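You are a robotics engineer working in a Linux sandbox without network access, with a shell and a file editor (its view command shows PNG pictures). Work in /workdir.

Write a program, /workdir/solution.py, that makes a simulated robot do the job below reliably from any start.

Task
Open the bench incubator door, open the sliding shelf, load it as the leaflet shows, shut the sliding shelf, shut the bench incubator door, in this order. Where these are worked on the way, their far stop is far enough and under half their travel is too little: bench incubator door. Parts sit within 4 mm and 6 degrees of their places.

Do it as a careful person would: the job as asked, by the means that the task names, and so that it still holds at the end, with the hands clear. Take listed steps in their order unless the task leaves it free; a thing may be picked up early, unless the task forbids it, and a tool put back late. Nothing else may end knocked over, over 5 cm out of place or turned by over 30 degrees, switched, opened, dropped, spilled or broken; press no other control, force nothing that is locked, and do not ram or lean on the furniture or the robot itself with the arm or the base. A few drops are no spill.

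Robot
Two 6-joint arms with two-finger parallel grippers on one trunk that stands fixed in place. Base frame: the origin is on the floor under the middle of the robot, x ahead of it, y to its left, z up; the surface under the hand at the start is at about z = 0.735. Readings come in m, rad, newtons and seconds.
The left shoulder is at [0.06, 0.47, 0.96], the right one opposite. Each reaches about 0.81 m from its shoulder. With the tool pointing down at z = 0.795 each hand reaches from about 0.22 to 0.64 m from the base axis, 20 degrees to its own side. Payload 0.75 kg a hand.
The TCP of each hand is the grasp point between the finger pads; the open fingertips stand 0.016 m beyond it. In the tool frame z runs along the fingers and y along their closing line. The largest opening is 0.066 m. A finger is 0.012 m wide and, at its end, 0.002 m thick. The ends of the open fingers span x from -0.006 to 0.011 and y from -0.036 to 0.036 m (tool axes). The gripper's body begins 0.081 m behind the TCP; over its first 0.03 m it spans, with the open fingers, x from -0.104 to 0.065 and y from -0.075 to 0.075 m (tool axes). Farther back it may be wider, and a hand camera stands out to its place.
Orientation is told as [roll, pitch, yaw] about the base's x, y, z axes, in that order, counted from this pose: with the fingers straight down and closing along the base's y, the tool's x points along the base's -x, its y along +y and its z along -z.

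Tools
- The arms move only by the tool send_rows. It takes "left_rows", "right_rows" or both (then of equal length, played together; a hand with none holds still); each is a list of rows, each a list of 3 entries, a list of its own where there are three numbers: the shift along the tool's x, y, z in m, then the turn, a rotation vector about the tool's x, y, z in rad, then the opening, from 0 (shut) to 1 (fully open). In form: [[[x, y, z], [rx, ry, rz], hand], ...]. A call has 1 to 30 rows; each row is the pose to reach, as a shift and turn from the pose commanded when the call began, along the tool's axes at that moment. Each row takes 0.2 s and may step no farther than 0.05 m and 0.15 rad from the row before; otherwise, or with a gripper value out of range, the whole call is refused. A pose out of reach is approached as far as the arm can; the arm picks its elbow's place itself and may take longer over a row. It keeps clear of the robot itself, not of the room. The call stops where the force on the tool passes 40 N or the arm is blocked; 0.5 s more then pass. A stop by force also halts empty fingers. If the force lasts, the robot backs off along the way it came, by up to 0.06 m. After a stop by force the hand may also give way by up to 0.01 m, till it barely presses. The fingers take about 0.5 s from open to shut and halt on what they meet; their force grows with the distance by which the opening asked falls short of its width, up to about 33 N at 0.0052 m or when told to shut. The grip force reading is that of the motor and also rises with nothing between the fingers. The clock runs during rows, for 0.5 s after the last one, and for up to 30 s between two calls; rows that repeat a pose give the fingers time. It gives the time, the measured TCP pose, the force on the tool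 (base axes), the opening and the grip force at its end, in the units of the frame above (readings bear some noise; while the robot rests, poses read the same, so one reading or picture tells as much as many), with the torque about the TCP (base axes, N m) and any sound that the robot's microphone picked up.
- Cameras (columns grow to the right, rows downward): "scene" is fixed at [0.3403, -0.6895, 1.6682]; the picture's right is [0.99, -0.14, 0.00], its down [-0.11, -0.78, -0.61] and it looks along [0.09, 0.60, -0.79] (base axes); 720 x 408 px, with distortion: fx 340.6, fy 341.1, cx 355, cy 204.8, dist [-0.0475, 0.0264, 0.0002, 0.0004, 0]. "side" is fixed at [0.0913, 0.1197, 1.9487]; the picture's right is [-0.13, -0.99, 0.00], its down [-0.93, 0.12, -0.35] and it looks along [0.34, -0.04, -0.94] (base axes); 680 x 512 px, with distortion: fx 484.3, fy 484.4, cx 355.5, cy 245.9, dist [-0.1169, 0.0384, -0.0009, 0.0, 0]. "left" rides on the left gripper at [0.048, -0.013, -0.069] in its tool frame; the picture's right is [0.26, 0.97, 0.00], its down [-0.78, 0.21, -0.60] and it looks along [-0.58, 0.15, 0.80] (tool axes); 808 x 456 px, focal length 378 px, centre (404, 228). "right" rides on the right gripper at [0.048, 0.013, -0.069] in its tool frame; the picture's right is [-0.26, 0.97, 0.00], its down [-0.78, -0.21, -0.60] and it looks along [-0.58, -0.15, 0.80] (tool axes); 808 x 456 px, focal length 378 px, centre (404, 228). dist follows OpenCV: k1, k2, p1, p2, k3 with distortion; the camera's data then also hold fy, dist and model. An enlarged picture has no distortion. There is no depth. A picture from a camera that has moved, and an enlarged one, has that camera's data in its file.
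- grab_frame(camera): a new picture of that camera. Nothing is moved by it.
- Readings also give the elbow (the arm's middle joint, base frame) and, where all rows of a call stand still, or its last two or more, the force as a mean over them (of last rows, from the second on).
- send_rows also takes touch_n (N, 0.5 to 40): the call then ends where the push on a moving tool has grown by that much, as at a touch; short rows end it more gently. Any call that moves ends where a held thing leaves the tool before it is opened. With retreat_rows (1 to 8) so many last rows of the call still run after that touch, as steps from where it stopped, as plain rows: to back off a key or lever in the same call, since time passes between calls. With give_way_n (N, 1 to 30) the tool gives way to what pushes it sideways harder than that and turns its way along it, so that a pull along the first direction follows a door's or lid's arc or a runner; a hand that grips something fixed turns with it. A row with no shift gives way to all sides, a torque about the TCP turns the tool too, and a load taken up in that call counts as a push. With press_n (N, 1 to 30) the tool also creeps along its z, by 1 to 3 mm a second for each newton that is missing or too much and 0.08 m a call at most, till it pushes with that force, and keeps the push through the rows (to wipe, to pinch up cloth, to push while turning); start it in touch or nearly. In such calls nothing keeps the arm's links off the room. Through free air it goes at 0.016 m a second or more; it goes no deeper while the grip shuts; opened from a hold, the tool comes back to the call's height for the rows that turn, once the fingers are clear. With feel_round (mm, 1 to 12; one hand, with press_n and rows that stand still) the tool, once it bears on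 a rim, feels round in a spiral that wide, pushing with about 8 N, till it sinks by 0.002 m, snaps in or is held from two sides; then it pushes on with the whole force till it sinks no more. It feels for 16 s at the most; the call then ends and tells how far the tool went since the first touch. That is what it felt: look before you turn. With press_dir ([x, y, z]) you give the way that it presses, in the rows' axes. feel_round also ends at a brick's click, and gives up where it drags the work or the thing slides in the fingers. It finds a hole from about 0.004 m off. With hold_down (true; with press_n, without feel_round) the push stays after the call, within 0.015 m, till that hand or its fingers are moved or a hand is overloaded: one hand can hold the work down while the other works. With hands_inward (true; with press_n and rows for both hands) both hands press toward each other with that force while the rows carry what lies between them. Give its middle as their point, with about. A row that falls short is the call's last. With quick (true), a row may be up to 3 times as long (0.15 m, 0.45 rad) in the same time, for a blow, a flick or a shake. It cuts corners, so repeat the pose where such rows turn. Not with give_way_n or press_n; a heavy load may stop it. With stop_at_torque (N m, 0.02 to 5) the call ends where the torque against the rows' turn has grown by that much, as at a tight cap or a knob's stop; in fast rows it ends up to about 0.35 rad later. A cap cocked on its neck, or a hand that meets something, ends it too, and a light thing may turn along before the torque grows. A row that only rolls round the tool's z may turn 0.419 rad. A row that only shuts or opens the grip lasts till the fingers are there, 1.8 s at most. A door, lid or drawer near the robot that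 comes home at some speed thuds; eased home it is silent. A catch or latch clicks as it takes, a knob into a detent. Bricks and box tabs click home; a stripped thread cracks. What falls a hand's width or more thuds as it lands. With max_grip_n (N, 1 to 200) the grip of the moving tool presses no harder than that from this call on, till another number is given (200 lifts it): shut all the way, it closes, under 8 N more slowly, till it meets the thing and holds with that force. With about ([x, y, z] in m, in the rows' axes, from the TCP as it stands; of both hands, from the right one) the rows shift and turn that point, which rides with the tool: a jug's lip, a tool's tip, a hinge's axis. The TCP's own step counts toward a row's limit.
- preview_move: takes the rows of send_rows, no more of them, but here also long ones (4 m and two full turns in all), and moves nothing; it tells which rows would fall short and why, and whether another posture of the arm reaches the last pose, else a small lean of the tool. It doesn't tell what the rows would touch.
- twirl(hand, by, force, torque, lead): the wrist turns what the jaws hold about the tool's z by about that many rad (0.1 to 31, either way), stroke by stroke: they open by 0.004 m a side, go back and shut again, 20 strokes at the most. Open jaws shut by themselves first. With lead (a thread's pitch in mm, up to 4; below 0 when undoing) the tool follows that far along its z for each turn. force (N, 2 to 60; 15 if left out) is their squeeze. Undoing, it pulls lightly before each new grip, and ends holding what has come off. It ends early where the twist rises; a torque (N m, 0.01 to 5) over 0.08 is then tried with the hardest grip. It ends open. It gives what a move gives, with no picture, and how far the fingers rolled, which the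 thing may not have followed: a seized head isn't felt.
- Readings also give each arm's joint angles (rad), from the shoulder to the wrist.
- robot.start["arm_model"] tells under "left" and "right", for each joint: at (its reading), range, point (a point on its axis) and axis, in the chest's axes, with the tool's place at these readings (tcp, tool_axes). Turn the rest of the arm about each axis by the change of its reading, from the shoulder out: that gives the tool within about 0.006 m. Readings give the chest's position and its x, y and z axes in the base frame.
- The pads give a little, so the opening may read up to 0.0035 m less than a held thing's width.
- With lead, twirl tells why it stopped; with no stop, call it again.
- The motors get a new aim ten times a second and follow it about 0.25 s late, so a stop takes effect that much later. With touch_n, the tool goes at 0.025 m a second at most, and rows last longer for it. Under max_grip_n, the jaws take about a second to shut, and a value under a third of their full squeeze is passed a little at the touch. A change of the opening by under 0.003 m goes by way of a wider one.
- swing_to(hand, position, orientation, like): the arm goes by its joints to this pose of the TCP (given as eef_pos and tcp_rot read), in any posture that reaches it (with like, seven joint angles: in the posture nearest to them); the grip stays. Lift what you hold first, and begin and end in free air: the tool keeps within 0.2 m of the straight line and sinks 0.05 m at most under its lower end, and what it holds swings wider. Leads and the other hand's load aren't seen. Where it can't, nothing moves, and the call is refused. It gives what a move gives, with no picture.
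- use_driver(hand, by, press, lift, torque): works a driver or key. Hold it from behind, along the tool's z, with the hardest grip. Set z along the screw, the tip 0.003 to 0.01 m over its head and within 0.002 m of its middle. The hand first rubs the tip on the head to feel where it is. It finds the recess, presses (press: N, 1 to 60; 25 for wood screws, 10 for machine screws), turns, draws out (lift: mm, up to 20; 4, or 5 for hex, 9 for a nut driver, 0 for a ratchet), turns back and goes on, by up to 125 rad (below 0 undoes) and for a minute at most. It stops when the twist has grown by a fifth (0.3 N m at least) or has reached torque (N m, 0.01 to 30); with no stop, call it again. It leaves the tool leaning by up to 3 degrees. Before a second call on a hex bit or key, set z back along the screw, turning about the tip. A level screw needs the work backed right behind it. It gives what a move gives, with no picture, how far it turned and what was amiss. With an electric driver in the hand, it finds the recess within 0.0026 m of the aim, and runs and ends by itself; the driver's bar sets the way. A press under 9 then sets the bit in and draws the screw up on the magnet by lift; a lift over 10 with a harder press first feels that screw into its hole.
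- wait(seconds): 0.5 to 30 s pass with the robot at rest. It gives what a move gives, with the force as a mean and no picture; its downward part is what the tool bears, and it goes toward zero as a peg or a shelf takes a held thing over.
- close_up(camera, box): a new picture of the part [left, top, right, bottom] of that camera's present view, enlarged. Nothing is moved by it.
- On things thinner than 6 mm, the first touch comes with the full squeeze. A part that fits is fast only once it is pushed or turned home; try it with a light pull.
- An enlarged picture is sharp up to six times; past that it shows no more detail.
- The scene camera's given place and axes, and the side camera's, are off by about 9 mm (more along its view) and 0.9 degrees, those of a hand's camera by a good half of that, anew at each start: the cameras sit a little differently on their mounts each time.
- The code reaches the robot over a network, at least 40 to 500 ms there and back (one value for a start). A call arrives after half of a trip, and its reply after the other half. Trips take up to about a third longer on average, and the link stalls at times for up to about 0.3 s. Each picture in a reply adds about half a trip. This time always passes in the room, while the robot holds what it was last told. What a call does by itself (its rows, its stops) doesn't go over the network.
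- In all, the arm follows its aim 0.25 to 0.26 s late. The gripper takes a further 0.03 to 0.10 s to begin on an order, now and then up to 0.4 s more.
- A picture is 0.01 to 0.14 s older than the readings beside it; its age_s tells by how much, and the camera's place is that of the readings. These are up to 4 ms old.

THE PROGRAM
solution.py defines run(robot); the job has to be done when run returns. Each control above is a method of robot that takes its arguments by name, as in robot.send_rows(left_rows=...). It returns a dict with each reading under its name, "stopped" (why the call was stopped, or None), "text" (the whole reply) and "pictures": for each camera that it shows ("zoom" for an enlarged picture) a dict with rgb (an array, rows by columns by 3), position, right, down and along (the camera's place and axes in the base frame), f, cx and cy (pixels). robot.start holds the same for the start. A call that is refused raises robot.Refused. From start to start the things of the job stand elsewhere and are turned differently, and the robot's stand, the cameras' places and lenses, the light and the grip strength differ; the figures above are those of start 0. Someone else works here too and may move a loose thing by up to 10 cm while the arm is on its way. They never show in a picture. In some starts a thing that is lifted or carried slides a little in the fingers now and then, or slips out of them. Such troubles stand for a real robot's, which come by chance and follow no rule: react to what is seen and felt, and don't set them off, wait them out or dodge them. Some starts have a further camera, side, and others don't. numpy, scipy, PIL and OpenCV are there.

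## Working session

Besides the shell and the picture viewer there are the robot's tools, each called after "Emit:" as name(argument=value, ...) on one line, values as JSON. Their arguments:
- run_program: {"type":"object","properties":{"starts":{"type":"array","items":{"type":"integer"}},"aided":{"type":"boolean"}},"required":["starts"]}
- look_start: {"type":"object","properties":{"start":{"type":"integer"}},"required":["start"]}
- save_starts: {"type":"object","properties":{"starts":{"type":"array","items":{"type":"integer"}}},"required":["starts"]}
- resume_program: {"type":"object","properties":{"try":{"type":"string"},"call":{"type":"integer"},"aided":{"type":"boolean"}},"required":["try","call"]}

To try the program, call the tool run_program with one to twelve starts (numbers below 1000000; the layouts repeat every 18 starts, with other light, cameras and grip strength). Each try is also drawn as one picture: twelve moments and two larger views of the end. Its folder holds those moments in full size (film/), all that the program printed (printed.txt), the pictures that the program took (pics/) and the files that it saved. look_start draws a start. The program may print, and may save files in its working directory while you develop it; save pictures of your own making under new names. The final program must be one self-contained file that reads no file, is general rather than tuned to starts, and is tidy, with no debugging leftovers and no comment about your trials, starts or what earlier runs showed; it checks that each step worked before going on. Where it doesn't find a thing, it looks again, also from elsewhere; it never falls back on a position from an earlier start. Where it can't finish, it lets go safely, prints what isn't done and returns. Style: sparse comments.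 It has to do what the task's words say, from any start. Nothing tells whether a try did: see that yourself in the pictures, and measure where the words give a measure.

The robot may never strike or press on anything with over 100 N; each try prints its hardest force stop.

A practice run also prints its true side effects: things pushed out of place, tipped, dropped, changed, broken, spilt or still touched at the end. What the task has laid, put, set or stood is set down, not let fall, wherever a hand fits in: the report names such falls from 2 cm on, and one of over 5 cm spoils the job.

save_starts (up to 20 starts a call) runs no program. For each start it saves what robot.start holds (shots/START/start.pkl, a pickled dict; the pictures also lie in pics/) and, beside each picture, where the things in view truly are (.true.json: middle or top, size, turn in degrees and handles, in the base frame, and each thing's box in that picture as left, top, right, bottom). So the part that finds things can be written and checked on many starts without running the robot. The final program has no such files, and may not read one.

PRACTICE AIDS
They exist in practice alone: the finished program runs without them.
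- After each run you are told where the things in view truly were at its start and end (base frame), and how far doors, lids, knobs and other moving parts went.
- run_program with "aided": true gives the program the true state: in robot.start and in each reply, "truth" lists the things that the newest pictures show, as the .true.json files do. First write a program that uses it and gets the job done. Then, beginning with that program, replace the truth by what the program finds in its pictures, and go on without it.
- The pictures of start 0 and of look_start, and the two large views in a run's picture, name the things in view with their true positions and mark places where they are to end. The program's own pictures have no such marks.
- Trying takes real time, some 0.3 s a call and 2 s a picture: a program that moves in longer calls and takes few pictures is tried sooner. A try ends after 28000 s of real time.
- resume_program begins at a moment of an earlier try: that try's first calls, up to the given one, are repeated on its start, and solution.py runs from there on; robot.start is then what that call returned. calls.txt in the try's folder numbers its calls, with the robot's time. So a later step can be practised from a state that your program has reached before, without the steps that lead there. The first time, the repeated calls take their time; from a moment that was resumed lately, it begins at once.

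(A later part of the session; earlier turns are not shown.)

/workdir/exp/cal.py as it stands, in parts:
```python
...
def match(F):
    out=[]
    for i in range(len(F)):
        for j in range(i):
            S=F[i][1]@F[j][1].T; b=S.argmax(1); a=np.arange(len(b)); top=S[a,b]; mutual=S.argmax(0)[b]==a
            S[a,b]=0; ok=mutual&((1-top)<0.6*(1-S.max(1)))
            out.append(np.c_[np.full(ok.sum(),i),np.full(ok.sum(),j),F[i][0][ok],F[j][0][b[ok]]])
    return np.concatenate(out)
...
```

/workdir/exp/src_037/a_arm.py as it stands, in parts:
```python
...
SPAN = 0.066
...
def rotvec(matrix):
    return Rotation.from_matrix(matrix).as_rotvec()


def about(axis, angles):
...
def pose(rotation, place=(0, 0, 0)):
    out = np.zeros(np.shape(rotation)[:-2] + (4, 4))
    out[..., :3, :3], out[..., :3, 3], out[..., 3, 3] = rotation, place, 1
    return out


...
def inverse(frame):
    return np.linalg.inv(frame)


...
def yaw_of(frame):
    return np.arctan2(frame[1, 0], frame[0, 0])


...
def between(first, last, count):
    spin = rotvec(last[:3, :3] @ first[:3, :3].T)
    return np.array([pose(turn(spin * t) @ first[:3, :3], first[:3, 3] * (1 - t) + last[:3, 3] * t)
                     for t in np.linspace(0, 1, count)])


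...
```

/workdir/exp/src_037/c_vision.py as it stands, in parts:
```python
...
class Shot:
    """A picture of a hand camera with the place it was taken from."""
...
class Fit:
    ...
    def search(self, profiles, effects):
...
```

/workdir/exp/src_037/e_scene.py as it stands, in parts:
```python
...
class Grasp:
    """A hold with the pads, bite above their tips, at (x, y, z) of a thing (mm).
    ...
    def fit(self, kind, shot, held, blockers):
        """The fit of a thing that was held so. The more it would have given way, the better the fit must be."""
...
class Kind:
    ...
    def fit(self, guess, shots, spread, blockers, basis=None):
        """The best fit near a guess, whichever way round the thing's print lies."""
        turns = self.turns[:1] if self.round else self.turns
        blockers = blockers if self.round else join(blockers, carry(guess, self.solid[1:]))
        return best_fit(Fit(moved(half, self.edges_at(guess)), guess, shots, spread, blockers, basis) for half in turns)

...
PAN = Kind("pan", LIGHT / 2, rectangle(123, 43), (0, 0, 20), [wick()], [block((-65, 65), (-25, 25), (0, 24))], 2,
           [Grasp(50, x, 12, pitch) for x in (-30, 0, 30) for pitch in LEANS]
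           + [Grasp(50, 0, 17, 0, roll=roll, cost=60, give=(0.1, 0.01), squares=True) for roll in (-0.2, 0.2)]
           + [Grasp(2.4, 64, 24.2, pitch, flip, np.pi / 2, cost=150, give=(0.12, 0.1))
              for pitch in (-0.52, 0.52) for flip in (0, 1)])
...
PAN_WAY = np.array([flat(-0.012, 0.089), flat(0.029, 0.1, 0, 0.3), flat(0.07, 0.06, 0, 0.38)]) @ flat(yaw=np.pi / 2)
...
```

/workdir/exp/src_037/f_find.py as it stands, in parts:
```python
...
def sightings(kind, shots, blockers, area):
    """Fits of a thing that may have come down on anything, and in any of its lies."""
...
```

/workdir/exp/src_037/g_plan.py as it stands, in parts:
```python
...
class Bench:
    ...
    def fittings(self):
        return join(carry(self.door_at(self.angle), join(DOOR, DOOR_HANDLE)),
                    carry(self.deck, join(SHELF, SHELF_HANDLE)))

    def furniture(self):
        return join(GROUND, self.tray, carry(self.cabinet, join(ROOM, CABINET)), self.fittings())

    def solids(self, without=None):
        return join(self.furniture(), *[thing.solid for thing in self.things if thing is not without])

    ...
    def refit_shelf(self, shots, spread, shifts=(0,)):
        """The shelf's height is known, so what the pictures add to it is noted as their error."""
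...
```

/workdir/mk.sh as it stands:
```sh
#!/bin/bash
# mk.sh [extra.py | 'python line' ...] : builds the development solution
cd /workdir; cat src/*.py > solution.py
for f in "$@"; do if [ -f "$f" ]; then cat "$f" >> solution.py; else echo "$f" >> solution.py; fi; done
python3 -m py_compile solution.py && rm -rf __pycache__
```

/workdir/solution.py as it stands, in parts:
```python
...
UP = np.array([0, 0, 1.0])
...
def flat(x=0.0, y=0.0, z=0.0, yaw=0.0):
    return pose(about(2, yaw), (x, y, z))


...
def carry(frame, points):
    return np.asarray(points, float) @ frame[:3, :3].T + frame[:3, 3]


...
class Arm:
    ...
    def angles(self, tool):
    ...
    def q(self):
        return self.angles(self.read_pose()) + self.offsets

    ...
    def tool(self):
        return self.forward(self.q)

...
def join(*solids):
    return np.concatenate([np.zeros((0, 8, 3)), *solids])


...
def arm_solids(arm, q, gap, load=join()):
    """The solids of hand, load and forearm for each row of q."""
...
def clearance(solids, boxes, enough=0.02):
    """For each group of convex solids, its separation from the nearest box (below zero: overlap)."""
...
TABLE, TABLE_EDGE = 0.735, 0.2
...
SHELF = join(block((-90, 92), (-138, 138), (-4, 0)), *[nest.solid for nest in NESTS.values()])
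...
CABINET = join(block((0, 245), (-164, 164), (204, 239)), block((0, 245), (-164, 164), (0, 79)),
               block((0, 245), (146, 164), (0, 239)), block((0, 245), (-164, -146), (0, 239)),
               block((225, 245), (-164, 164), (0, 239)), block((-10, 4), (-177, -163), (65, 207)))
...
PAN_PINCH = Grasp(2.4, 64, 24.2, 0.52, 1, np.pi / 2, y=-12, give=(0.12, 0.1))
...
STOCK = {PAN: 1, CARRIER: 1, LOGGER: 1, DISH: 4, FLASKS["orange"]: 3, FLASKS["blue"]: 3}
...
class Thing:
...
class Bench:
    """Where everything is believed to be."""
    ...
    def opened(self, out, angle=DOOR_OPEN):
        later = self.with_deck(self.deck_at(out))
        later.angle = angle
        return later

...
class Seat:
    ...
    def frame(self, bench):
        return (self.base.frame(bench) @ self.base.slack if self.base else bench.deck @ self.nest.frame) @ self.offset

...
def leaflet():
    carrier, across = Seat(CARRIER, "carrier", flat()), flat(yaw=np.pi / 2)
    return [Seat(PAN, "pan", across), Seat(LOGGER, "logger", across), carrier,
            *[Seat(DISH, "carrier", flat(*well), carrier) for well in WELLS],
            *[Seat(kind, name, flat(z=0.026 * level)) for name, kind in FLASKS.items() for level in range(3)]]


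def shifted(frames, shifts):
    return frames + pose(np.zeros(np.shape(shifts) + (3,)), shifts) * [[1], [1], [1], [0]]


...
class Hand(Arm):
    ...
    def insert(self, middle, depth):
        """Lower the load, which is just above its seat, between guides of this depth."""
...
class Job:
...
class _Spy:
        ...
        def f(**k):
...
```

```bash
cd /workdir && ./mk.sh && cat > exp/p1.py <<'E'
import sys,pickle,glob; sys.path.insert(0,'/workdir')
import solution as S; from solution import *
S.dbg=lambda *a:None
np.set_printoptions(precision=1,suppress=True,linewidth=200)
class R: pass
def load(run, call=None):
    start,log=pickle.load(open(f'/workdir/runs/{run}/log.pkl','rb'))
    r=R(); r.start=start; r.Refused=Exception; job=Job(r)
    fs=sorted(glob.glob(f'/workdir/runs/{run}/state_*.pkl'),key=lambda f:int(f.split('_')[-2]))
    sts=[pickle.load(open(f,'rb')) for f in fs]
    st=[s for s in sts if s['step']==5][0] if call is None else [s for s,f in zip(sts,fs) if int(f.split('_')[-2])<=call][-1]
    b=job.bench=job.left.bench=job.right.bench=Bench(st['bench']['cabinet']); vars(b).update(st['bench'])
    b.things=[Thing({k.name:k for k in STOCK}[n],f) for n,f in st['things']]
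    for h,v in zip(job.hands,st['hands']): vars(h).update(v)
    return job,log
PARTS=['f1a','f1b','f2a','f2b','rail','motor','d405','cam','w1','w2','fo1','fo2']
def rooms(h,q,gap,b,load=join()):
    sol=arm_solids(h,q[None],gap)[0]
    groups={'cab':carry(b.cabinet,CABINET),'shelf':carry(b.deck,SHELF)}
    out=[]
    for g,w in groups.items():
        c=clearance(sol[:,None],w,0.02)*1e3
        out+=[f'{g}-{p}:{x:.1f}' for p,x in zip(PARTS,c) if x<9]
    return ' '.join(out)
if __name__=='__main__':
    for run,calls in (('038_start305',(267,274,283)),('033_start217',(210,218,226,292)),('038_start306',(276,)),('038_start310',(234,))):
        job,log=load(run); h=job.left; b=job.bench
        print(run,'out',round(b.out,4))
        for c in calls:
            for k in (c-3,c-2):
                h.link.readings=log[k]['read']
                print(' ',k+1,log[k]['name'],h.tool[:3,3]*1e3,h.force,np.array(h.link.readings['left_ft_torque']),rooms(h,h.q,0.0024,b))
    for y0 in (0,0.05):
      for out in (0.2,0.196,0.192,0.188):
        b=Bench(flat(0.51,y0,TABLE)).opened(out); F=leaflet()[0].frame(b)
        print(y0,out,[rooms(h,h.angles(shifted(F@PAN_PINCH.tool,z*UP)),g,b) for z,g in ((0,0.0024),(0.019,0.0024),(0,0.0164))])
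E
python3 exp/p1.py
```

```text
038_start305 out 0.1957
  265 send_rows [504.4  60.1 875.5] [ 5.1 -5.1 -2.2] [0.2 0.1 0.1] 
  266 send_rows [503.6  61.  863.5] [ 1.7 -2.5  4.6] [0.2 0.1 0.1] cab-d405:3.4
  272 send_rows [504.6  59.4 875.5] [-0.5  0.6 -3.1] [ 0.2 -0.   0. ] 
  273 send_rows [504.5  60.  866.6] [-5.4  6.1  6.3] [0.1 0.1 0. ] cab-d405:7.2
  281 send_rows [503.8  59.5 875.7] [-2.9  3.6 -4.8] [-0.2 -0.1 -0.1] 
  282 send_rows [503.   60.8 860.5] [-4.2  4.7  4.4] [-0.   0.1  0. ] cab-d405:1.0 shelf-f1a:7.7 shelf-f1b:7.8 shelf-f2a:7.7 shelf-f2b:7.9
033_start217 out 0.1981
  208 send_rows [508.8  56.3 871.1] [ 8.3 -8.6 -2.3] [0.3 0.2 0.2] 
  209 send_rows [508.6  56.4 865.9] [-3.   2.4  8.2] [0.3 0.2 0.1] 
  216 send_rows [509.4  55.6 874.4] [ 8.3 -9.3  0.1] [0.3 0.2 0.1] cab-f2a:8.8 cab-f2b:8.8
  217 send_rows [509.   56.1 865.4] [-8.9  8.5  7.7] [ 0.  0. -0.] 
  224 send_rows [510.2  56.6 872.3] [ 1.6 -1.5 -1.2] [ 0.2 -0.1 -0.1] cab-f1a:7.6 cab-f1b:7.2 cab-f2a:4.6 cab-f2b:4.6 cab-motor:8.2
  225 send_rows [509.6  57.6 864.8] [-9.2  9.8  7.3] [-0.1 -0.1 -0.1] cab-motor:8.1 cab-d405:6.4
  290 send_rows [507.4  56.7 876.8] [-3.7  5.8 -4.8] [-0.2 -0.1 -0.1] 
  291 send_rows [506.7  57.6 861.6] [-2.2  1.5  4. ] [ 0.2 -0.   0.1] cab-d405:7.5 shelf-f1a:6.5 shelf-f1b:7.3 shelf-f2a:6.5 shelf-f2b:7.3
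038_start306 out 0.2002
  274 send_rows [507.7  59.4 874.6] [ 5.5 -6.8 -1.7] [0.3 0.2 0.2] 
  275 send_rows [506.4  60.  861. ] [-9.3  9.9  3. ] [-0.2  0.  -0. ] cab-d405:5.3 shelf-f1a:8.5 shelf-f1b:8.4 shelf-f2a:8.7 shelf-f2b:8.6
038_start310 out 0.1973
  232 send_rows [511.7  60.7 877.8] [ 6.9 -7.8 -1.7] [0.4 0.1 0.1] 
  233 send_rows [509.8  61.6 862.5] [-3.8  3.2  6.3] [0.4 0.4 0.2] cab-d405:6.8 shelf-f1a:7.8 shelf-f2a:7.9
0 0.2 ['cab-d405:4.3 shelf-f1a:5.1 shelf-f1b:5.5 shelf-f2a:5.1 shelf-f2b:5.5', '', 'cab-d405:4.3 shelf-f1a:6.0 shelf-f1b:6.0 shelf-f2a:5.1 shelf-f2b:5.5']
0 0.196 ['cab-d405:4.3 shelf-f1a:5.1 shelf-f1b:5.5 shelf-f2a:5.1 shelf-f2b:5.5', '', 'cab-d405:4.3 shelf-f1a:6.0 shelf-f1b:6.0 shelf-f2a:5.1 shelf-f2b:5.5']
0 0.192 ['cab-d405:4.3 shelf-f1a:5.1 shelf-f1b:5.5 shelf-f2a:5.1 shelf-f2b:5.5', 'cab-f1a:7.4 cab-f1b:7.4 cab-f2a:7.4 cab-f2b:7.4', 'cab-d405:4.3 shelf-f1a:6.0 shelf-f1b:6.0 shelf-f2a:5.1 shelf-f2b:5.5']
0 0.188 ['cab-d405:4.3 shelf-f1a:5.1 shelf-f1b:5.5 shelf-f2a:5.1 shelf-f2b:5.5', 'cab-f1a:4.7 cab-f1b:4.6 cab-f2a:4.7 cab-f2b:4.6', 'cab-d405:4.3 shelf-f1a:6.0 shelf-f1b:6.0 shelf-f2a:5.1 shelf-f2b:5.5']
0.05 0.2 ['cab-d405:4.3 shelf-f1a:5.1 shelf-f1b:5.5 shelf-f2a:5.1 shelf-f2b:5.5', '', 'cab-d405:4.3 shelf-f1a:6.0 shelf-f1b:6.0 shelf-f2a:5.1 shelf-f2b:5.5']
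0.05 0.196 ['cab-d405:4.3 shelf-f1a:5.1 shelf-f1b:5.5 shelf-f2a:5.1 shelf-f2b:5.5', '', 'cab-d405:4.3 shelf-f1a:6.0 shelf-f1b:6.0 shelf-f2a:5.1 shelf-f2b:5.5']
0.05 0.192 ['cab-d405:4.3 shelf-f1a:5.1 shelf-f1b:5.5 shelf-f2a:5.1 shelf-f2b:5.5', 'cab-f1a:7.4 cab-f1b:7.4 cab-f2a:7.4 cab-f2b:7.4', 'cab-d405:4.3 shelf-f1a:6.0 shelf-f1b:6.0 shelf-f2a:5.1 shelf-f2b:5.5']
0.05 0.188 ['cab-d405:4.3 shelf-f1a:5.1 shelf-f1b:5.5 shelf-f2a:5.1 shelf-f2b:5.5', 'cab-f1a:4.7 cab-f1b:4.6 cab-f2a:4.7 cab-f2b:4.6', 'cab-d405:4.3 shelf-f1a:6.0 shelf-f1b:6.0 shelf-f2a:5.1 shelf-f2b:5.5']
```

```bash
cd /workdir && cat > exp/p2.py <<'E'
import re,glob,pickle,numpy as np,subprocess,os
np.set_printoptions(precision=2,suppress=True,linewidth=200)
num=lambda s:[float(x) for x in re.findall(r'-?\d+\.?\d*',s)]
rows=[];ends=[]
for r in sorted(glob.glob('runs/0[23]*_start*')):
    if r[5:8] not in('024','026','029','033','038') or not os.path.exists(r+'/log.pkl'): continue
    L=subprocess.run(['./lg',r[5:]],capture_output=True,text=True).stdout.split('\n')
    log=pickle.load(open(r+'/log.pkl','rb'))[1]
    def tr(n,name):
        for k in range(n-1,0,-1):
            for t in log[k]['reply'].get('truth') or []:
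                if t['name']==name: return t
    sh=ld=None;st=0
    for l in L:
        m=re.match(r'\[(\d+)\] shelf \d 0\.\d+ \d+ \[.*?\] \[(.*?)\] \[(.*?)\]',l)
        if m and st<2: sh=(num(m[2]),tr(int(m[1]),'sliding shelf')['now'])
        if 'MOVE pan left 0 (2.4' in l and st==0: st=1
        m=re.match(r'\[(\d+)\] load pan .*\] 0\.\d+ \[(.*?)\] (.*)deg tilt(\d+)',l)
        if m and st==1: ld=(num(m[2]),float(m[3]),int(m[4]),tr(int(m[1]),'sliding shelf')['now'])
        if ' aim ' in l and st==1: st=2
        if m and st==2: ch=num(re.search(r'\[([^\]]*)\] 0\.\d+ \[',l[6:])[1])
        if 'highest' in l and st==2:
            h=num(l)[1:]; st=3
            b=np.array(sh[0])-ld[0]+[(ld[3]-sh[1])*1e3,0,0]
            print(r[5:],'true-est rel',b,'yaw',ld[1],'tilt',ld[2],'out',ld[3],'moved %.1f'%((ld[3]-sh[1])*1e3),'h',np.array(h),'rot',ch[3:])
            rows.append(np.r_[b,ld[1],ld[2]])
        if 'CHECK' in l and st==3:
            n=int(num(l)[0]); p=tr(n,'wick pan'); ends.append([p['centre'][0]+tr(n,'sliding shelf')['now']-0.6287-0.0642,(p['centre'][1]+0.0526+0.025)%0.05-0.025]); st=4
rows=np.array(rows); print(rows.mean(0),rows.std(0)); e=np.array(ends)*1e3; print(np.sort(e[:,0]),np.sort(e[:,1]))
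E
python3 exp/p2.py
```

```text
024_start1 true-est rel [-2.1  1.4  0.3] yaw 0.2 tilt 1 out 0.1962 moved -0.1 h [-0.6   0.3   1.7   0.05] rot [-1.1, -0.5, -1.2]
024_start10 true-est rel [-0.8  0.9 -1.5] yaw 0.8 tilt 1 out 0.1959 moved -1.2 h [-0.9  0.5  1.2  0.7] rot [5.4, 0.2, 1.5]
024_start11 true-est rel [ 0.3  0.8 -1.4] yaw -1.0 tilt 2 out 0.1967 moved -0.3 h [-2.3   0.2   0.4   2.07] rot [15.2, 6.6, 7.3]
024_start12 true-est rel [ 0.2  0.7 -0.6] yaw 0.1 tilt 1 out 0.1949 moved -0.5 h [-0.9  0.5  1.3  0.3] rot [2.2, 0.2, 0.9]
024_start13 true-est rel [ 0.3 -1.  -2.3] yaw 0.2 tilt 1 out 0.1984 moved -0.3 h [ 0.4   0.8   1.5  10.56] rot [61.8, -28.5, -0.3]
024_start14 true-est rel [ 1.9  0.5 -1.8] yaw -0.8 tilt 2 out 0.1968 moved -0.2 h [ 0.8  -1.3   8.9   0.56] rot [-2.3, 28.8, -2.6]
024_start2 true-est rel [-0.9 -0.2 -0.7] yaw 0.2 tilt 1 out 0.1962 moved -0.3 h [-0.2   1.    0.1   1.51] rot [9.6, -4.8, 3.7]
024_start3 true-est rel [-0.5  1.3 -0.9] yaw -0.1 tilt 2 out 0.1976 moved -0.2 h [-0.9  -0.5   0.4   1.13] rot [8.3, 1.3, 2.8]
024_start6 true-est rel [-0.6  1.5  0.1] yaw 0.1 tilt 1 out 0.1956 moved -0.2 h [-0.1   0.4  -0.2   1.64] rot [12.2, -0.1, -0.1]
026_start20 true-est rel [-0.8  0.  -0.5] yaw 0.3 tilt 1 out 0.1977 moved -0.1 h [ 0.7  -0.1   3.9   1.48] rot [9.6, -2.6, 0.2]
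026_start22 true-est rel [-1.1  0.3 -0.1] yaw 0.3 tilt 1 out 0.1947 moved 0.1 h [-0.4   1.   -0.2   0.19] rot [1.3, 1.3, 1.8]
026_start24 true-est rel [ 0.1  1.6 -1.3] yaw 0.0 tilt 2 out 0.1952 moved -0.2 h [-0.9   0.4  -0.4   1.95] rot [12.9, -9.2, 6.9]
026_start26 true-est rel [-2.3  1.2  0.4] yaw -0.1 tilt 0 out 0.1941 moved -0.1 h [-0.4   0.2  -1.4   1.12] rot [7.8, 3.0, 2.8]
026_start33 true-est rel [-0.5  1.7 -0.1] yaw -0.2 tilt 2 out 0.1976 moved -0.3 h [-1.1   0.1  -1.4   1.92] rot [14.5, 2.8, 3.8]
026_start34 true-est rel [-0.3  0.2 -0.6] yaw 0.2 tilt 1 out 0.1949 moved -0.2 h [-0.3  0.9 -0.5  0.2] rot [1.4, 0.6, 0.3]
026_start35 true-est rel [ 1.5  0.1 -1.3] yaw 0.1 tilt 2 out 0.1944 moved -0.1 h [-0.1   0.2   1.3   1.38] rot [7.3, -12.2, 4.4]
026_start36 true-est rel [-0.5 -0.1 -1.2] yaw -0.0 tilt 1 out 0.195 moved -0.4 h [-0.7   0.2   0.5   0.29] rot [-0.1, -8.7, 0.8]
026_start41 true-est rel [ 0.7  1.9 -1.7] yaw 0.0 tilt 2 out 0.1964 moved -0.4 h [-1.3   0.3   0.3   1.38] rot [6.7, -17.2, 4.1]
026_start43 true-est rel [-0.2  0.9 -1.3] yaw -0.3 tilt 1 out 0.1969 moved -0.2 h [-0.8   0.4  -0.3   2.11] rot [15.8, 1.8, 6.2]
029_start202 true-est rel [ 0.6  1.4 -1.3] yaw -0.5 tilt 1 out 0.1954 moved -0.3 h [-1.9   0.5   1.    1.16] rot [8.9, 0.9, 1.3]
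029_start203 true-est rel [-0.8  2.3 -1.1] yaw 0.2 tilt 2 out 0.1966 moved -0.4 h [-1.6 -0.8  0.4  1.6] rot [11.8, -1.5, 3.0]
029_start204 true-est rel [ 0.2  0.8 -1.5] yaw -0.2 tilt 2 out 0.1962 moved -0.3 h [-0.    0.3   0.7   0.74] rot [5.3, -2.0, 1.0]
029_start205 true-est rel [ 0.5  1.2 -1.4] yaw 0.6 tilt 2 out 0.198 moved -0.3 h [-0.7  0.   0.3  1.2] rot [9.0, -0.3, 3.5]
029_start207 true-est rel [ 0.4  1.8 -0.7] yaw 0.1 tilt 2 out 0.1945 moved -0.3 h [-1.    1.1  -0.2   1.82] rot [13.7, 0.6, 1.4]
029_start210 true-est rel [-0.9  0.8 -0.9] yaw 0.3 tilt 1 out 0.2022 moved -0.3 h [-0.7   0.8  -0.8   1.65] rot [10.2, -10.4, 4.9]
029_start211 true-est rel [-0.2  0.4 -0.5] yaw 0.1 tilt 1 out 0.1955 moved -0.3 h [-0.4   1.2  -0.9   0.69] rot [5.0, 1.1, 1.0]
029_start212 true-est rel [-1.   0.3 -0.5] yaw 0.8 tilt 1 out 0.1955 moved -0.3 h [-0.9   1.2   0.3   0.56] rot [3.6, -3.7, 1.4]
029_start213 true-est rel [-1.7  2.7 -0.9] yaw 0.1 tilt 2 out 0.1986 moved -0.4 h [-0.7  -1.2   2.5   0.72] rot [5.5, 0.9, 2.2]
029_start214 true-est rel [-0.7  0.2 -0.2] yaw 0.5 tilt 2 out 0.1951 moved -0.2 h [-0.8   0.5  -1.2   0.74] rot [3.6, -7.0, 0.8]
029_start215 true-est rel [-0.6  0.7 -1.3] yaw -0.5 tilt 1 out 0.1994 moved 0.1 h [-0.1   0.4   0.2   1.63] rot [10.5, -5.7, 2.1]
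033_start216 true-est rel [-0.4  0.5 -0.3] yaw -0.1 tilt 3 out 0.1974 moved -0.2 h [-0.9   0.9  -0.3   1.04] rot [7.7, 0.9, 1.2]
033_start217 true-est rel [ 0.4  0.5 -1.8] yaw 0.1 tilt 2 out 0.1966 moved -0.3 h [ 0.4  -0.6   6.7   1.01] rot [2.6, 29.9, -3.0]
033_start218 true-est rel [-0.7 -0.7 -0.8] yaw 0.1 tilt 1 out 0.1942 moved -0.3 h [-0.1   1.3  -0.8   4.08] rot [31.4, 5.2, 13.4]
033_start219 true-est rel [-0.4  1.6 -0.9] yaw 0.0 tilt 2 out 0.1961 moved -0.2 h [-2.5  -0.9   0.4   1.11] rot [7.4, -2.4, 2.6]
033_start220 true-est rel [-0.4  1.  -0.7] yaw -0.1 tilt 1 out 0.1954 moved -0.2 h [-1.2   0.8  -1.2   1.96] rot [15.2, 0.1, 7.5]
033_start221 true-est rel [-1.1  2.1 -0.7] yaw 0.1 tilt 2 out 0.1969 moved -0.3 h [-1.1   0.5  -0.4   2.12] rot [15.0, 3.8, 2.0]
033_start222 true-est rel [ 1.3  2.  -2.5] yaw -0.8 tilt 1 out 0.1957 moved -0.4 h [-0.2  -0.3   6.5   2.98] rot [15.4, 8.2, 4.5]
033_start223 true-est rel [-0.8  0.5 -0.1] yaw -0.2 tilt 1 out 0.1967 moved -0.1 h [-0.4  1.  -1.2  1.7] rot [12.5, 3.9, 4.7]
033_start224 true-est rel [ 0.1  1.4 -1.3] yaw 0.3 tilt 2 out 0.1932 moved -0.3 h [-0.6   0.2   1.8   0.37] rot [2.6, 1.4, 1.2]
033_start225 true-est rel [-1.1  2.2 -0.3] yaw -0.2 tilt 1 out 0.1993 moved -0.3 h [-1.3  -0.7   0.    1.14] rot [8.7, -0.1, 4.4]
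033_start226 true-est rel [-1.2  0.2 -0.9] yaw -0.0 tilt 1 out 0.1962 moved -0.4 h [-0.8   1.1  -0.4   1.25] rot [9.1, 3.3, 4.3]
033_start227 true-est rel [-0.6  0.8 -0.5] yaw 0.0 tilt 1 out 0.1958 moved -0.3 h [-0.2   1.2  -0.8   2.32] rot [16.9, -2.2, 6.7]
038_start305 true-est rel [-0.6 -0.3 -0.6] yaw 0.0 tilt 1 out 0.1952 moved 0.0 h [-0.3  0.1  2.7  2.3] rot [16.6, 1.4, 3.1]
038_start306 true-est rel [-0.7  0.2 -0.5] yaw 0.1 tilt 1 out 0.1981 moved -0.4 h [-0.4 -0.  -0.4  1.2] rot [8.7, 1.3, 1.7]
038_start310 true-est rel [-0.6  0.4  0. ] yaw -0.2 tilt 1 out 0.1965 moved -0.3 h [-1.   -0.2   0.8   0.82] rot [7.8, 13.2, 4.4]
[-0.37  0.86 -0.86  0.01  1.4 ] [0.83 0.81 0.64 0.35 0.57]
[-2.3 -2.1 -2.  -2.  -2.  -1.9 -1.8 -1.8 -1.8 -1.7 -1.6 -1.6 -1.6 -1.5 -1.4 -1.4 -1.3 -1.3 -1.3 -1.3 -1.3 -1.1 -1.1 -1.  -1.  -0.9 -0.9 -0.8 -0.8 -0.7 -0.7 -0.7 -0.7 -0.6 -0.6 -0.6 -0.5 -0.4 -0.3
 -0.2 -0.1 -0.1 -0.1  0.3  2.6] [-0.4 -0.4 -0.4 -0.4 -0.4  0.6  0.6  0.6  0.6  0.6  0.6  0.6  0.6  0.6  0.6  0.6  1.6  1.6  1.6  1.6  1.6  1.6  1.6  1.6  1.6  1.6  1.6  1.6  1.6  1.6  1.6  1.6  1.6  1.6  1.6  1.6  1.6  1.6  1.6
  1.6  1.6  1.6  1.6  1.6  1.6]
```

```bash
cd /workdir; cat src/c_vision.py
```

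```text
# ---------------------------------------------------------------- pictures

GLARE = 238
FINGER_OUTLINE = np.array([(-1.7, 0, 16.4), (8.5, 0, 16.4), (-23, 5, -52), (21.6, 32, -52), (-22, 40, -47)]) / 1000


class Shot:
    """A picture of a hand camera with the place it was taken from."""

    def __init__(self, arm, picture):
        self.arm, self.rgb, self.gap = arm, picture["rgb"], arm.gap
        self.focal, self.centre = picture["f"], np.array([picture["cx"], picture["cy"]]) - 0.5
        self.given = given_camera(picture)
        self.given_mount = inverse(arm.read_pose()) @ self.given
        self.locate()

    def stand(self, tool):
        self.tool, self.camera = tool, tool @ self.arm.mount
        self.eye = self.camera[:3, 3]
        return self

    def locate(self):
        self.read = self.arm.angles(self.given @ inverse(self.arm.given_mount))
        self.stand(self.arm.forward(self.read + self.arm.offsets))
        self.free = np.zeros(self.rgb.shape[:2], np.uint8)
        self.free[3:-3, 3:-3] = 1
        for side in (1, -1):
            self.blank(carry(self.tool, (FINGER_OUTLINE + [0, self.gap / 2, 0]) * [1, side, 1]))

    def blank(self, points):
        """Disregard the part of the picture that these points span."""
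        hull = cv2.convexHull(self.project(points).astype(np.int32))
        cv2.fillConvexPoly(self.free, hull, 0)
        cv2.polylines(self.free, [hull], True, 0, 9)

    def project(self, points):
        local = (points - self.eye) @ self.camera[:3, :3]
        return local[..., :2] / np.maximum(local[..., 2:], 0.002) * self.focal + self.centre

    def rays(self, pixels):
        return unit(np.c_[(pixels - self.centre) / self.focal, np.ones(len(pixels))])

    def on_level(self, pixels, height):
        rays = self.rays(pixels) @ self.camera[:3, :3].T
        return self.eye + rays * (height - self.eye[2]) / np.minimum(rays[:, 2:], -0.01)

    def shows(self, points, blockers=join()):
        pixels = np.clip(self.project(points), 0, np.array(self.free.shape[::-1]) - 1).astype(int)
        seen = self.free[pixels[:, 1], pixels[:, 0]] > 0
        seen[seen] = ~hidden(self.eye, points[seen], blockers)
        return seen

    def colours(self, pixels):
        pixels = pixels.astype(np.float32)
        return cv2.remap(self.rgb, pixels[..., 0], pixels[..., 1], cv2.INTER_LINEAR,
                         borderMode=cv2.BORDER_REPLICATE).astype(np.float32)


def edge(first, last, one, other, rim=True, radius=0.0, step=3.0):
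    """Samples along an edge (mm): point, tangent, both normals, (silhouette only, rounding, blank inside), tint."""
    first, last = np.array(first, float), np.array(last, float)
    count = max(1, round(norm(last - first) / step))
    points = first + (last - first) * (np.arange(count)[:, None] + 0.5) / count
    return np.array([[point / 1000, unit(last - first), one, other, (rim, radius / 1000, 0), (0, 0, 0)]
                     for point in points])


def tinted(tint, *edges):
    """Edges whose inside differs from their outside in this direction of colour."""
    edges = np.concatenate(edges)
    edges[:, 5] = tint
    return edges


def prism(corners, low, high, radius=0.0, step=3.0, lid=False):
    """Edges of an upright prism. Only its silhouette counts, and with lid its whole top outline."""
    corners = np.array(corners, float)
    sides = unit(np.roll(corners, -1, 0) - corners)
    normals = np.c_[sides[:, 1], -sides[:, 0], np.zeros(len(corners))]
    mitres = (normals + np.roll(normals, 1, 0))[:, :2]
    corners = corners - 2 * radius * mitres / norm(mitres)[:, None] ** 2
    low, high, parts = low + radius, high - radius, []
    for a, b, normal, before in zip(corners, np.roll(corners, -1, 0), normals, np.roll(normals, 1, 0)):
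        parts.append(edge([*a, high], [*b, high], (0, 0, 1), normal, not lid, radius, step))
        if high > low:
            parts.append(edge([*a, low], [*b, low], (0, 0, -1), normal, True, radius, step))
            parts.append(edge([*a, low], [*a, high], normal, before, True, radius, step))
    return np.concatenate(parts)


def outline(corners, height, step=3.0):
    return prism(corners, height, height, step=step, lid=True)


def rectangle(length, width, x=0.0, y=0.0):
    return np.array([(-1, -1), (1, -1), (1, 1), (-1, 1)]) * [length / 2, width / 2] + [x, y]


def circle(radius, x=0.0, y=0.0, count=36):
    angles = np.arange(count) * 2 * np.pi / count
    return np.c_[np.cos(angles), np.sin(angles)] * radius / np.cos(np.pi / count) + [x, y]


def moved(frame, edges):
    out = edges.copy()
    out[:, :4] = edges[:, :4] @ frame[:3, :3].T
    out[:, 0] += frame[:3, 3]
    return out


def trace(edges, shots, basis, reach, blockers):
    """Contrast across each visible edge sample, and how the sample moves as the basis frame is twisted."""
    inset = 28 * int(edges[:, 4, 2].any())
    steps = np.arange(-reach - 1 - inset, reach + 2)
    profiles, effects = [np.zeros((0, 2 * reach + 1))], [np.zeros((0, 6))]
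    for shot in shots:
        facing = (edges[:, 2:4] * (shot.eye - edges[:, :1])).sum(2) > 0
        seen = edges[np.where(edges[:, 4, 0] > 0, facing[:, 0] != facing[:, 1], facing[:, 0])]
        seen = seen[shot.shows(seen[:, 0], blockers)]
        sight = unit(seen[:, 0] - shot.eye)
        across = np.cross(seen[:, 1], sight)
        seen, across = seen[norm(across) > 0.3], unit(across[norm(across) > 0.3])
        if not len(seen):
            continue
        across *= np.where((across * (seen[:, 2] * seen[:, 4, :1] + seen[:, 3])).sum(1, keepdims=True) < 0, -1, 1)
        points = seen[:, 0] + across * seen[:, 4, 1:2]
        pixels = shot.project(points)
        along = unit(shot.project(points + 1e-4 * seen[:, 1]) - pixels)
        normal = along[:, ::-1] * [1, -1]
        scale = ((shot.project(points + 1e-4 * across) - pixels) * normal).sum(1, keepdims=True) / 1e-4
        line = pixels[:, None] + (normal * np.sign(scale))[:, None] * steps[:, None]
        strip = sum(shot.colours(line + along[:, None] * aside) for aside in (-2, -1, 0, 1, 2)) / 5
        change = strip[:, :-2] - strip[:, 2:]
        contrast = np.where(seen[:, 5:].any(2), (change * seen[:, 5:]).sum(2).clip(0), norm(change))
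        if inset:
            inner = ndimage.maximum_filter1d(contrast, 25)[:, 12:12 - inset]
            contrast = (contrast[:, inset:] - 4 * (inner - 25).clip(0)).clip(0)
        effect = np.abs(scale) * np.c_[across @ basis[:3, :3], np.cross(points - basis[:3, 3], across) @ basis[:3, :3]]
        glaring = strip[:, np.abs(steps) < 5].min((1, 2)) > GLARE
        kept = ~glaring | (np.arange(len(seen)) % 4 == 0) | (reach > 5)
        profiles.append(contrast[kept])
        effects.append(effect[kept])
    return np.concatenate(profiles), np.concatenate(effects)


def nearest_peaks(profiles, expected, width):
    """For each profile, the place of the clearest peak near the expected one, and its weight."""
    before, here, after = profiles[:, :-2], profiles[:, 1:-1], profiles[:, 2:]
    places = np.arange(here.shape[1]) - here.shape[1] // 2 + (after - before) / np.maximum(
        2 * (2 * here - before - after), 1e-6)
    weights = ((here >= before) & (here > after)) * here ** 2 / (here ** 2 + 12 ** 2)
    weights = weights / (1 + ((places - expected[:, None]) / width) ** 2) ** 2
    best = (np.arange(len(here)), weights.argmax(1))
    return np.where(weights[best] > 0, places[best], 0), weights[best]


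class Fit:
    """The pose near a guess at which a model's edges match the pictures.

    spread gives how far off the guess may be (three shifts, three turns) in the axes of basis.
    """

    def __init__(self, edges, guess, shots, spread, blockers=join(), basis=None):
        self.frame, self.basis = guess, guess if basis is None else basis
        self.spread, self.change = np.array(spread, float) + 1e-7, np.zeros(6)
        profiles, effects = trace(moved(guess, edges), shots, self.basis, 36, blockers)
        self.count, self.support = len(effects), 0.0
        if self.count < 12:
            return
        self.shift(self.search(profiles, effects))
        for widths in ((2.5, 2, 1.5), (1.5, 1.2, 1.2)):
            profiles, effects = trace(moved(self.frame, edges), shots, self.basis, 5, blockers)
            step, prior = np.zeros(6), np.diag(9 / self.spread ** 2)
            for width in widths:
                places, weights = nearest_peaks(profiles, effects @ step, width)
                self.firmness = effects.T * weights @ effects
                self.pull = effects.T * weights @ places
                step = np.linalg.solve(self.firmness + prior, self.pull - prior @ self.change)
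            self.pull -= self.firmness @ step
            self.shift(step)
        self.count, mean = len(weights), weights.sum() / (len(weights) + 5)
        sides = np.c_[effects[:, :2], -effects[:, :2]].argmax(1)
        by_side = (np.bincount(sides, weights, 4) + 5 * mean) / (np.bincount(sides, minlength=4) + 5)
        self.support = np.sqrt(mean * min(mean, 2 * by_side.min()))

    @property
    def evidence(self):
        return self.support * self.count ** 0.7

    def shift(self, step):
        after = self.basis @ twist(step)
        self.frame, self.basis = after @ inverse(self.basis) @ self.frame, after
        self.change += step

    def search(self, profiles, effects):
        random = np.random.default_rng(0)
        some = random.permutation(len(effects))[:350]
        profiles, effects = profiles[some], effects[some].astype(np.float32)
        crests = (profiles >= ndimage.maximum_filter1d(profiles, 3)) * profiles / (profiles + 30) * (profiles > 8)
        places = np.arange(crests.shape[1])
        best = np.zeros((1, 6))
        for size, width, count in ((1, 2.5, 3000), (0.25, 1.6, 1500), (0.08, 1.0, 800)):
            smooth = np.max([np.roll(crests, k, 1) * np.exp(-(k / width) ** 2 / 2) for k in range(-6, 7)], 0)
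            smooth[:, [0, -1]] = 0.15
            trials = best[np.arange(count) % len(best)] + random.uniform(-size, size, (count, 6)) * self.spread
            trials = np.vstack([best, trials]).astype(np.float32)
            index = np.clip(trials @ effects.T + (len(places) / 2), 0, places[-1]).astype(np.int32)
            scores = smooth[np.arange(len(effects)), index].mean(1)
            scores *= 1 - 0.03 * ((trials / self.spread) ** 2).mean(1)
            best = trials[np.argsort(-scores)[:12]]
        return best[0].astype(float)


def best_fit(fits):
    return max(fits, key=lambda fit: fit.support)
```

```bash
cd /workdir && cat > exp/p3.py <<'E'
import sys,json; sys.path.insert(0,'/workdir/exp')
from p1 import *
def shot(h,run,n,gap=SPAN):
    f=f'/workdir/runs/{run}/pics/{n:03d}_{h.name}'
    p=json.load(open(f+'.json')); p['rgb']=cv2.imread(f+'.png')[...,::-1].copy()
    h.link.readings=dict(h.link.readings); h.link.readings[h.name+'_opening']=gap
    return Shot(h,p)
if __name__=='__main__':
    job,log=load('038_start305'); h=job.left; b=job.bench
    pan=[t for t in b.things if t.kind is PAN][0]; b.things=[]
    for sh,se in (((397,399,403),(405,407,409,411)),((441,444,446),(448,450,453,456)),((496,498,500),(502,505,508,510))):
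        b.refit_shelf([shot(h,'037_start305',n) for n in sh],[0.012, 0.005, 0.004, 0, 0, 0.012]); print('out',b.out)
        shots=[shot(h,'037_start305',n) for n in se]; seat=leaflet()[0].frame(b); place=seat[:2,3]
        for f in sightings(PAN,shots,b.furniture(),place+[[-0.16],[0.16]]):
            s=carry(f.frame,PAN.solid)[None]
            if f.support>0.15: print('  ',(f.frame-seat)[:3,3]*1e3,f.frame[:2,2]*57,round(f.support,2),f.count,round(f.evidence),clearance(s,b.fittings())*1e3,clearance(s-0.01*UP,b.furniture())*1e3)
    job,log=load('038_start305'); h=job.left; b=job.bench;b.things=[]; seat=leaflet()[0].frame(b)
    held=inverse(PAN_PINCH.closed)
    for n in (307,310,312,315,317,320,328,330,336,338,348,350,359,363,371,373,386):
        s=shot(h,'037_start305',n,0.0026); f=PAN_PINCH.fit(PAN,s,held,b.solids()); held=inverse(s.tool)@f.frame
        z=(carry(f.frame,PAN.solid)-carry(seat,PAN.solid))[0,:4,2]*1e3
        print(n,round(f.support,2),f.count,(f.frame-seat)[:3,3]*1e3,'yaw %.1f'%np.degrees(yaw_of(inverse(seat)@f.frame)),z,rotvec((held@PAN_PINCH.closed)[:3,:3])*1e3,rooms(h,h.angles(s.tool),0.0026,b))
    job,log=load('038_start301',100); h=job.left; b=job.bench.opened(0.195);b.things=[]
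    b.refit_shelf([shot(h,'037_start301',n) for n in (329,331,334)],[0.012, 0.005, 0.004, 0, 0, 0.012]); print('out',b.out); seat=leaflet()[0].frame(b)
    held=inverse(PAN_PINCH.closed)
    for n in (286,288,291,293,295,300,310):
        s=shot(h,'037_start301',n,0.0026); f=PAN_PINCH.fit(PAN,s,held,b.solids()); held=inverse(s.tool)@f.frame
        z=(carry(f.frame,PAN.solid)-carry(seat,PAN.solid))[0,:4,2]*1e3
        print(n,round(f.support,2),f.count,(f.frame-seat)[:3,3]*1e3,'yaw %.1f'%np.degrees(yaw_of(inverse(seat)@f.frame)),z,rotvec((held@PAN_PINCH.closed)[:3,:3])*1e3,rooms(h,h.angles(s.tool),0.0026,b))
E
python3 exp/p3.py
```

```text
out 0.19180102662322301
   [116.6  95.4 -82.4] [-6.5  3.4] 0.16 189 6 [20.] [-22.1]
   [119.2  47.3 -91.7] [-3.1 -2.1] 0.2 221 9 [20.] [-17.5]
   [ 38.7  21.5 -88.8] [ 0. -0.] 0.54 70 11 [20.] [-10.8]
   [ 29.4 -12.6 -61.8] [-0. -0.] 0.64 81 14 [20.] [-36.4]
   [ 29.5  17.9 -63.2] [-0. -0.] 0.61 74 12 [20.] [-35.]
   [ 30.1 -48.6 -62.4] [0. 0.] 0.61 84 14 [19.2] [-35.8]
   [3.4 0.1 7.2] [-0. -0.] 0.34 406 23 [-0.3] [-2.8]
   [ 6.6 40.2  4.1] [-9.8  0.4] 0.26 380 17 [-8.] [-12.8]
   [  7.5 -30.    4.5] [-9.9  0.2] 0.23 342 14 [-7.1] [-12.1]
   [4.2 4.2 7.3] [-4.1  0.2] 0.36 407 24 [-2.2] [-4.7]
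   [61.  76.  28.7] [-0.7 -1.5] 0.19 251 9 [20.] [10.9]
   [-14.9  16.   50.2] [-0.2  0.6] 0.22 416 15 [3.7] [3.6]
out 0.19101796452244496
   [ 88.4 112.6 -80.6] [-3.   2.6] 0.17 148 6 [20.] [-21.7]
   [ 39.2 -12.1 -86.7] [ 0. -0.] 0.51 90 12 [20.] [-11.5]
   [128.2 -24.9 -83.5] [-13.7  -0.7] 0.38 151 13 [20.] [-20.1]
   [115.6 -22.4 -73.8] [0.8 0.2] 0.22 231 10 [20.] [-25.]
   [116.   42.6 -75.4] [4.3 1.8] 0.23 219 10 [20.] [-26.6]
   [8.1 0.5 4.3] [-9.1  0.1] 0.62 399 41 [-0.3] [-10.1]
   [  8.8 -19.2   4.2] [-8.9 -0.2] 0.17 393 11 [-4.6] [-13.]
   [-23.5  -2.7  27.9] [0.4 2. ] 0.16 391 10 [-4.6] [-4.6]
   [-1.  23.5 18.1] [7.2 1. ] 0.23 415 16 [6.8] [-3.2]
out 0.19061293087180914
   [ 59.4   0.1 -89. ] [ 0. -0.] 0.72 64 13 [20.] [-11.]
   [ 60.8 -28.4 -88.9] [-0.  0.] 0.64 72 13 [20.] [-10.9]
   [ 59.9  60.2 -89.5] [-0. -0.] 0.34 49 5 [20.] [-11.5]
   [ 55.8 -36.7 -55. ] [-1.5  1.2] 0.28 161 10 [20.] [-45.2]
   [ 46.1  -9.4 -67.5] [0. 0.] 0.7 53 11 [20.] [-30.7]
   [ 43.9  55.7 -64.9] [-0. -0.] 0.36 47 5 [20.] [-33.3]
   [ 1.3 -6.5  1.9] [ 0. -0.] 0.42 413 28 [-5.6] [-8.1]
   [-0.1 36.6  0.9] [0.4 2.8] 0.21 359 13 [-8.4] [-13.6]
   [  0.8 -31.7   4.8] [0.6 3.5] 0.21 386 14 [-0.8] [-10.8]
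   [-9.   4.7 16.6] [ 3.7 -4.4] 0.18 417 13 [3.7] [-1.8]
307 0.76 40 [-74.4 141.5  13.2] yaw 0.2 [ 9.4 17.7  8.7 17. ] [-55.6   2.2  26.2] 
310 0.8 41 [-75.8 140.3  18.1] yaw -0.4 [17.6 18.1 18.  18.5] [-62.9  23.7  25.9] 
312 0.8 42 [-36.3 150.6  21.1] yaw 16.8 [20.8 20.9 21.4 21.5] [-65.   28.6  26.1] 
315 0.77 42 [  3.2 109.5  19.8] yaw 21.3 [19.4 19.5 20.2 20.3] [-67.3  29.3  26.3] 
317 0.78 41 [-4.2 -1.2 20.1] yaw -0.3 [19.6 20.1 20.1 20.6] [-69.6  27.5  26.8] 
320 0.8 41 [-1.1  0.6 13.2] yaw 0.3 [12.7 13.  13.3 13.7] [-71.9  26.1  26.4] 
328 0.83 33 [-2.2 -0.3  3.6] yaw 0.5 [5.3 0.6 6.7 1.9] [-30.9  35.5  -3.1] cab-d405:1.4 shelf-f1a:6.3 shelf-f1b:7.0 shelf-f2a:6.4 shelf-f2b:7.2
330 0.62 41 [-2.6 -0.5 11.2] yaw -0.7 [ 8.1 13.6  8.8 14.2] [-58.2  53.3  32.5] 
336 0.71 41 [-0.1 -0.3  3.7] yaw 1.1 [5.2 1.2 6.3 2.3] [-24.8  54.2  -1.2] cab-d405:2.7 shelf-f1a:5.9 shelf-f1b:6.2 shelf-f2a:6.1 shelf-f2b:6.5
338 0.68 41 [-3.3  0.4  8.5] yaw -0.8 [ 5.4 10.9  6.1 11.5] [-46.9  58.5  31.4] 
348 0.81 39 [ 0.1 -0.9  4.6] yaw 2.1 [7.8 1.  8.2 1.5] [ -3.2  23.7 -17.2] cab-d405:2.4 shelf-f1a:6.3 shelf-f1b:7.1 shelf-f2a:6.5 shelf-f2b:7.4
350 0.75 43 [ 0.9  0.3 10.6] yaw 0.3 [ 4.7 13.4  7.7 16.4] [-57.9  75.5  14.2] 
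359 0.74 42 [ 5.4 -0.6  8.4] yaw 2.1 [ 6.3  7.   9.8 10.5] [-49.6  70.1   2.7] 
363 0.63 43 [-1.5  1.9  8.3] yaw 0.2 [ 2.3 11.2  5.5 14.3] [-89.6  62.8  32.3] 
371 0.74 43 [0.9 0.2 7.8] yaw 0.9 [6.6 6.4 9.1 8.9] [-97.1  55.4  22.4] cab-d405:6.6
373 0.72 44 [-0.7 -0.4 10.9] yaw 0.2 [ 6.8 11.9  9.9 15. ] [-124.9   56.4   40.7] 
386 0.78 44 [ 2.5 -0.5  8.7] yaw 0.1 [ 7.4  5.6 11.7 10. ] [-128.1   57.2   42.9] cab-d405:3.6
out 0.19188812415223055
286 0.84 52 [-76.3 142.9  13.7] yaw -0.2 [10.  16.9 10.4 17.3] [-45.2  -8.   18.7] 
288 0.85 52 [-76.  141.6  15. ] yaw 0.2 [13.8 16.5 13.4 16.2] [-48.5  -8.5  19.9] 
291 0.85 52 [-35.1 153.5  15.8] yaw 17.3 [14.9 17.1 14.5 16.7] [-51.5  -8.2  20.7] 
293 0.82 52 [  4.2 111.8  16.3] yaw 21.6 [15.7 17.  15.6 16.9] [-52.7  -8.8  22.5] 
295 0.84 52 [-1.3 -1.  15. ] yaw 0.0 [14.  15.8 14.1 15.9] [-54.9  -9.9  23.4] cab-f1a:6.0 cab-f1b:6.1 cab-f2a:5.2 cab-f2b:5.2
300 0.84 52 [-0.1  0.8 11.8] yaw 0.2 [11.5 12.4 11.2 12.2] [-57.2 -10.3  24.4] cab-f1a:8.3 cab-f1b:8.2 cab-f2a:7.2 cab-f2b:7.1
310 0.83 52 [ 3.  -0.3  5.2] yaw 0.3 [5.7 6.1 4.3 4.7] [-44.  -16.4  14.7] 
```

```bash
cd /workdir && cat > exp/p4.py <<'E'
import sys; sys.path.insert(0,'/workdir/exp')
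from p1 import *
job,log=load('038_start305'); h=job.left
for y in (-8,-12,-16):
  for pitch in (0.48,0.52,0.56,0.6,0.64):
    g=Grasp(2.4, 64, 24.2, pitch, 1, np.pi / 2, y=y); res={}
    for out in (0.2,0.19):
        b=Bench(flat(0.51,0.05,TABLE)).opened(out); F=leaflet()[0].frame(b)
        fr=[(F,0,0.0164),(F,0.007,0.0024),(F,0.019,0.0024),(F,0.022,0.0024)]+[(w,0.019,0.0024) for w in b.deck@PAN_WAY]+[(w,0.019,0.0024) for w in between(b.deck@PAN_WAY[2],F,8)]
        for w,z,gap in fr:
          for droop in (0,0.07):
            sol=arm_solids(h,h.angles(shifted(w@flat(0.064)@pose(about(1,droop))@flat(-0.064)@g.tool,z*UP))[None],gap)[0]
            for n,wd in {'cab':carry(b.cabinet,CABINET),'shelf':carry(b.deck,SHELF)}.items():
                for p,x in zip(PARTS,clearance(sol[:,None],wd,0.02)*1e3): k=n+'-'+p.replace('f1','f').replace('f2','f'); res[k]=min(res.get(k,99),x)
    print(y,pitch,' '.join(f'{k}:{v:.1f}' for k,v in res.items() if v<10))
E
python3 exp/p4.py; ls runs/038_start301/pics | grep png | sed -n '52,62p' | tr '\n' ' '
```

```text
-8 0.48 cab-fa:4.9 cab-fb:5.0 cab-rail:7.6 cab-d405:1.5 shelf-fa:4.9 shelf-fb:7.6
-8 0.52 cab-fa:7.6 cab-fb:7.8 cab-d405:2.5 shelf-fa:2.4 shelf-fb:5.5
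-8 0.56 cab-d405:3.2 shelf-fa:0.2 shelf-fb:3.3
-8 0.6 cab-d405:3.7 shelf-fa:-2.4 shelf-fb:2.6
-8 0.64 cab-d405:4.0 shelf-fa:-3.5 shelf-fb:1.7
-12 0.48 cab-fa:1.0 cab-fb:1.0 cab-rail:3.9 cab-motor:8.5 cab-d405:1.5 shelf-fa:7.7 shelf-fb:7.6
-12 0.52 cab-fa:3.7 cab-fb:3.8 cab-rail:7.2 cab-d405:2.5 shelf-fa:5.1 shelf-fb:5.5
-12 0.56 cab-fa:6.4 cab-fb:6.5 cab-d405:3.2 shelf-fa:2.4 shelf-fb:3.2
-12 0.6 cab-fa:9.1 cab-fb:9.2 cab-d405:3.7 shelf-fa:0.1 shelf-fb:1.0
-12 0.64 cab-d405:4.0 shelf-fa:-2.6 shelf-fb:-0.3
-16 0.48 cab-fa:-0.2 cab-fb:-2.3 cab-rail:0.2 cab-motor:4.5 cab-d405:1.5 shelf-fa:9.5
-16 0.52 cab-fa:0.1 cab-fb:-0.1 cab-rail:3.5 cab-motor:9.1 cab-d405:2.5 shelf-fa:7.8 shelf-fb:7.8
-16 0.56 cab-fa:2.5 cab-fb:2.5 cab-rail:6.6 cab-d405:3.2 shelf-fa:5.0 shelf-fb:5.1
-16 0.6 cab-fa:5.3 cab-fb:5.2 cab-rail:9.8 cab-d405:3.7 shelf-fa:2.6 shelf-fb:2.6 shelf-cam:8.5
-16 0.64 cab-fa:8.0 cab-fb:7.9 cab-d405:4.0 shelf-fa:1.0 shelf-fb:0.5 shelf-cam:8.0
167_left.png 169_left.png 173_left.png 175_left.png 177_left.png 180_left.png 182_left.png 184_left.png 187_left.png 189_left.png 193_left.png 
```

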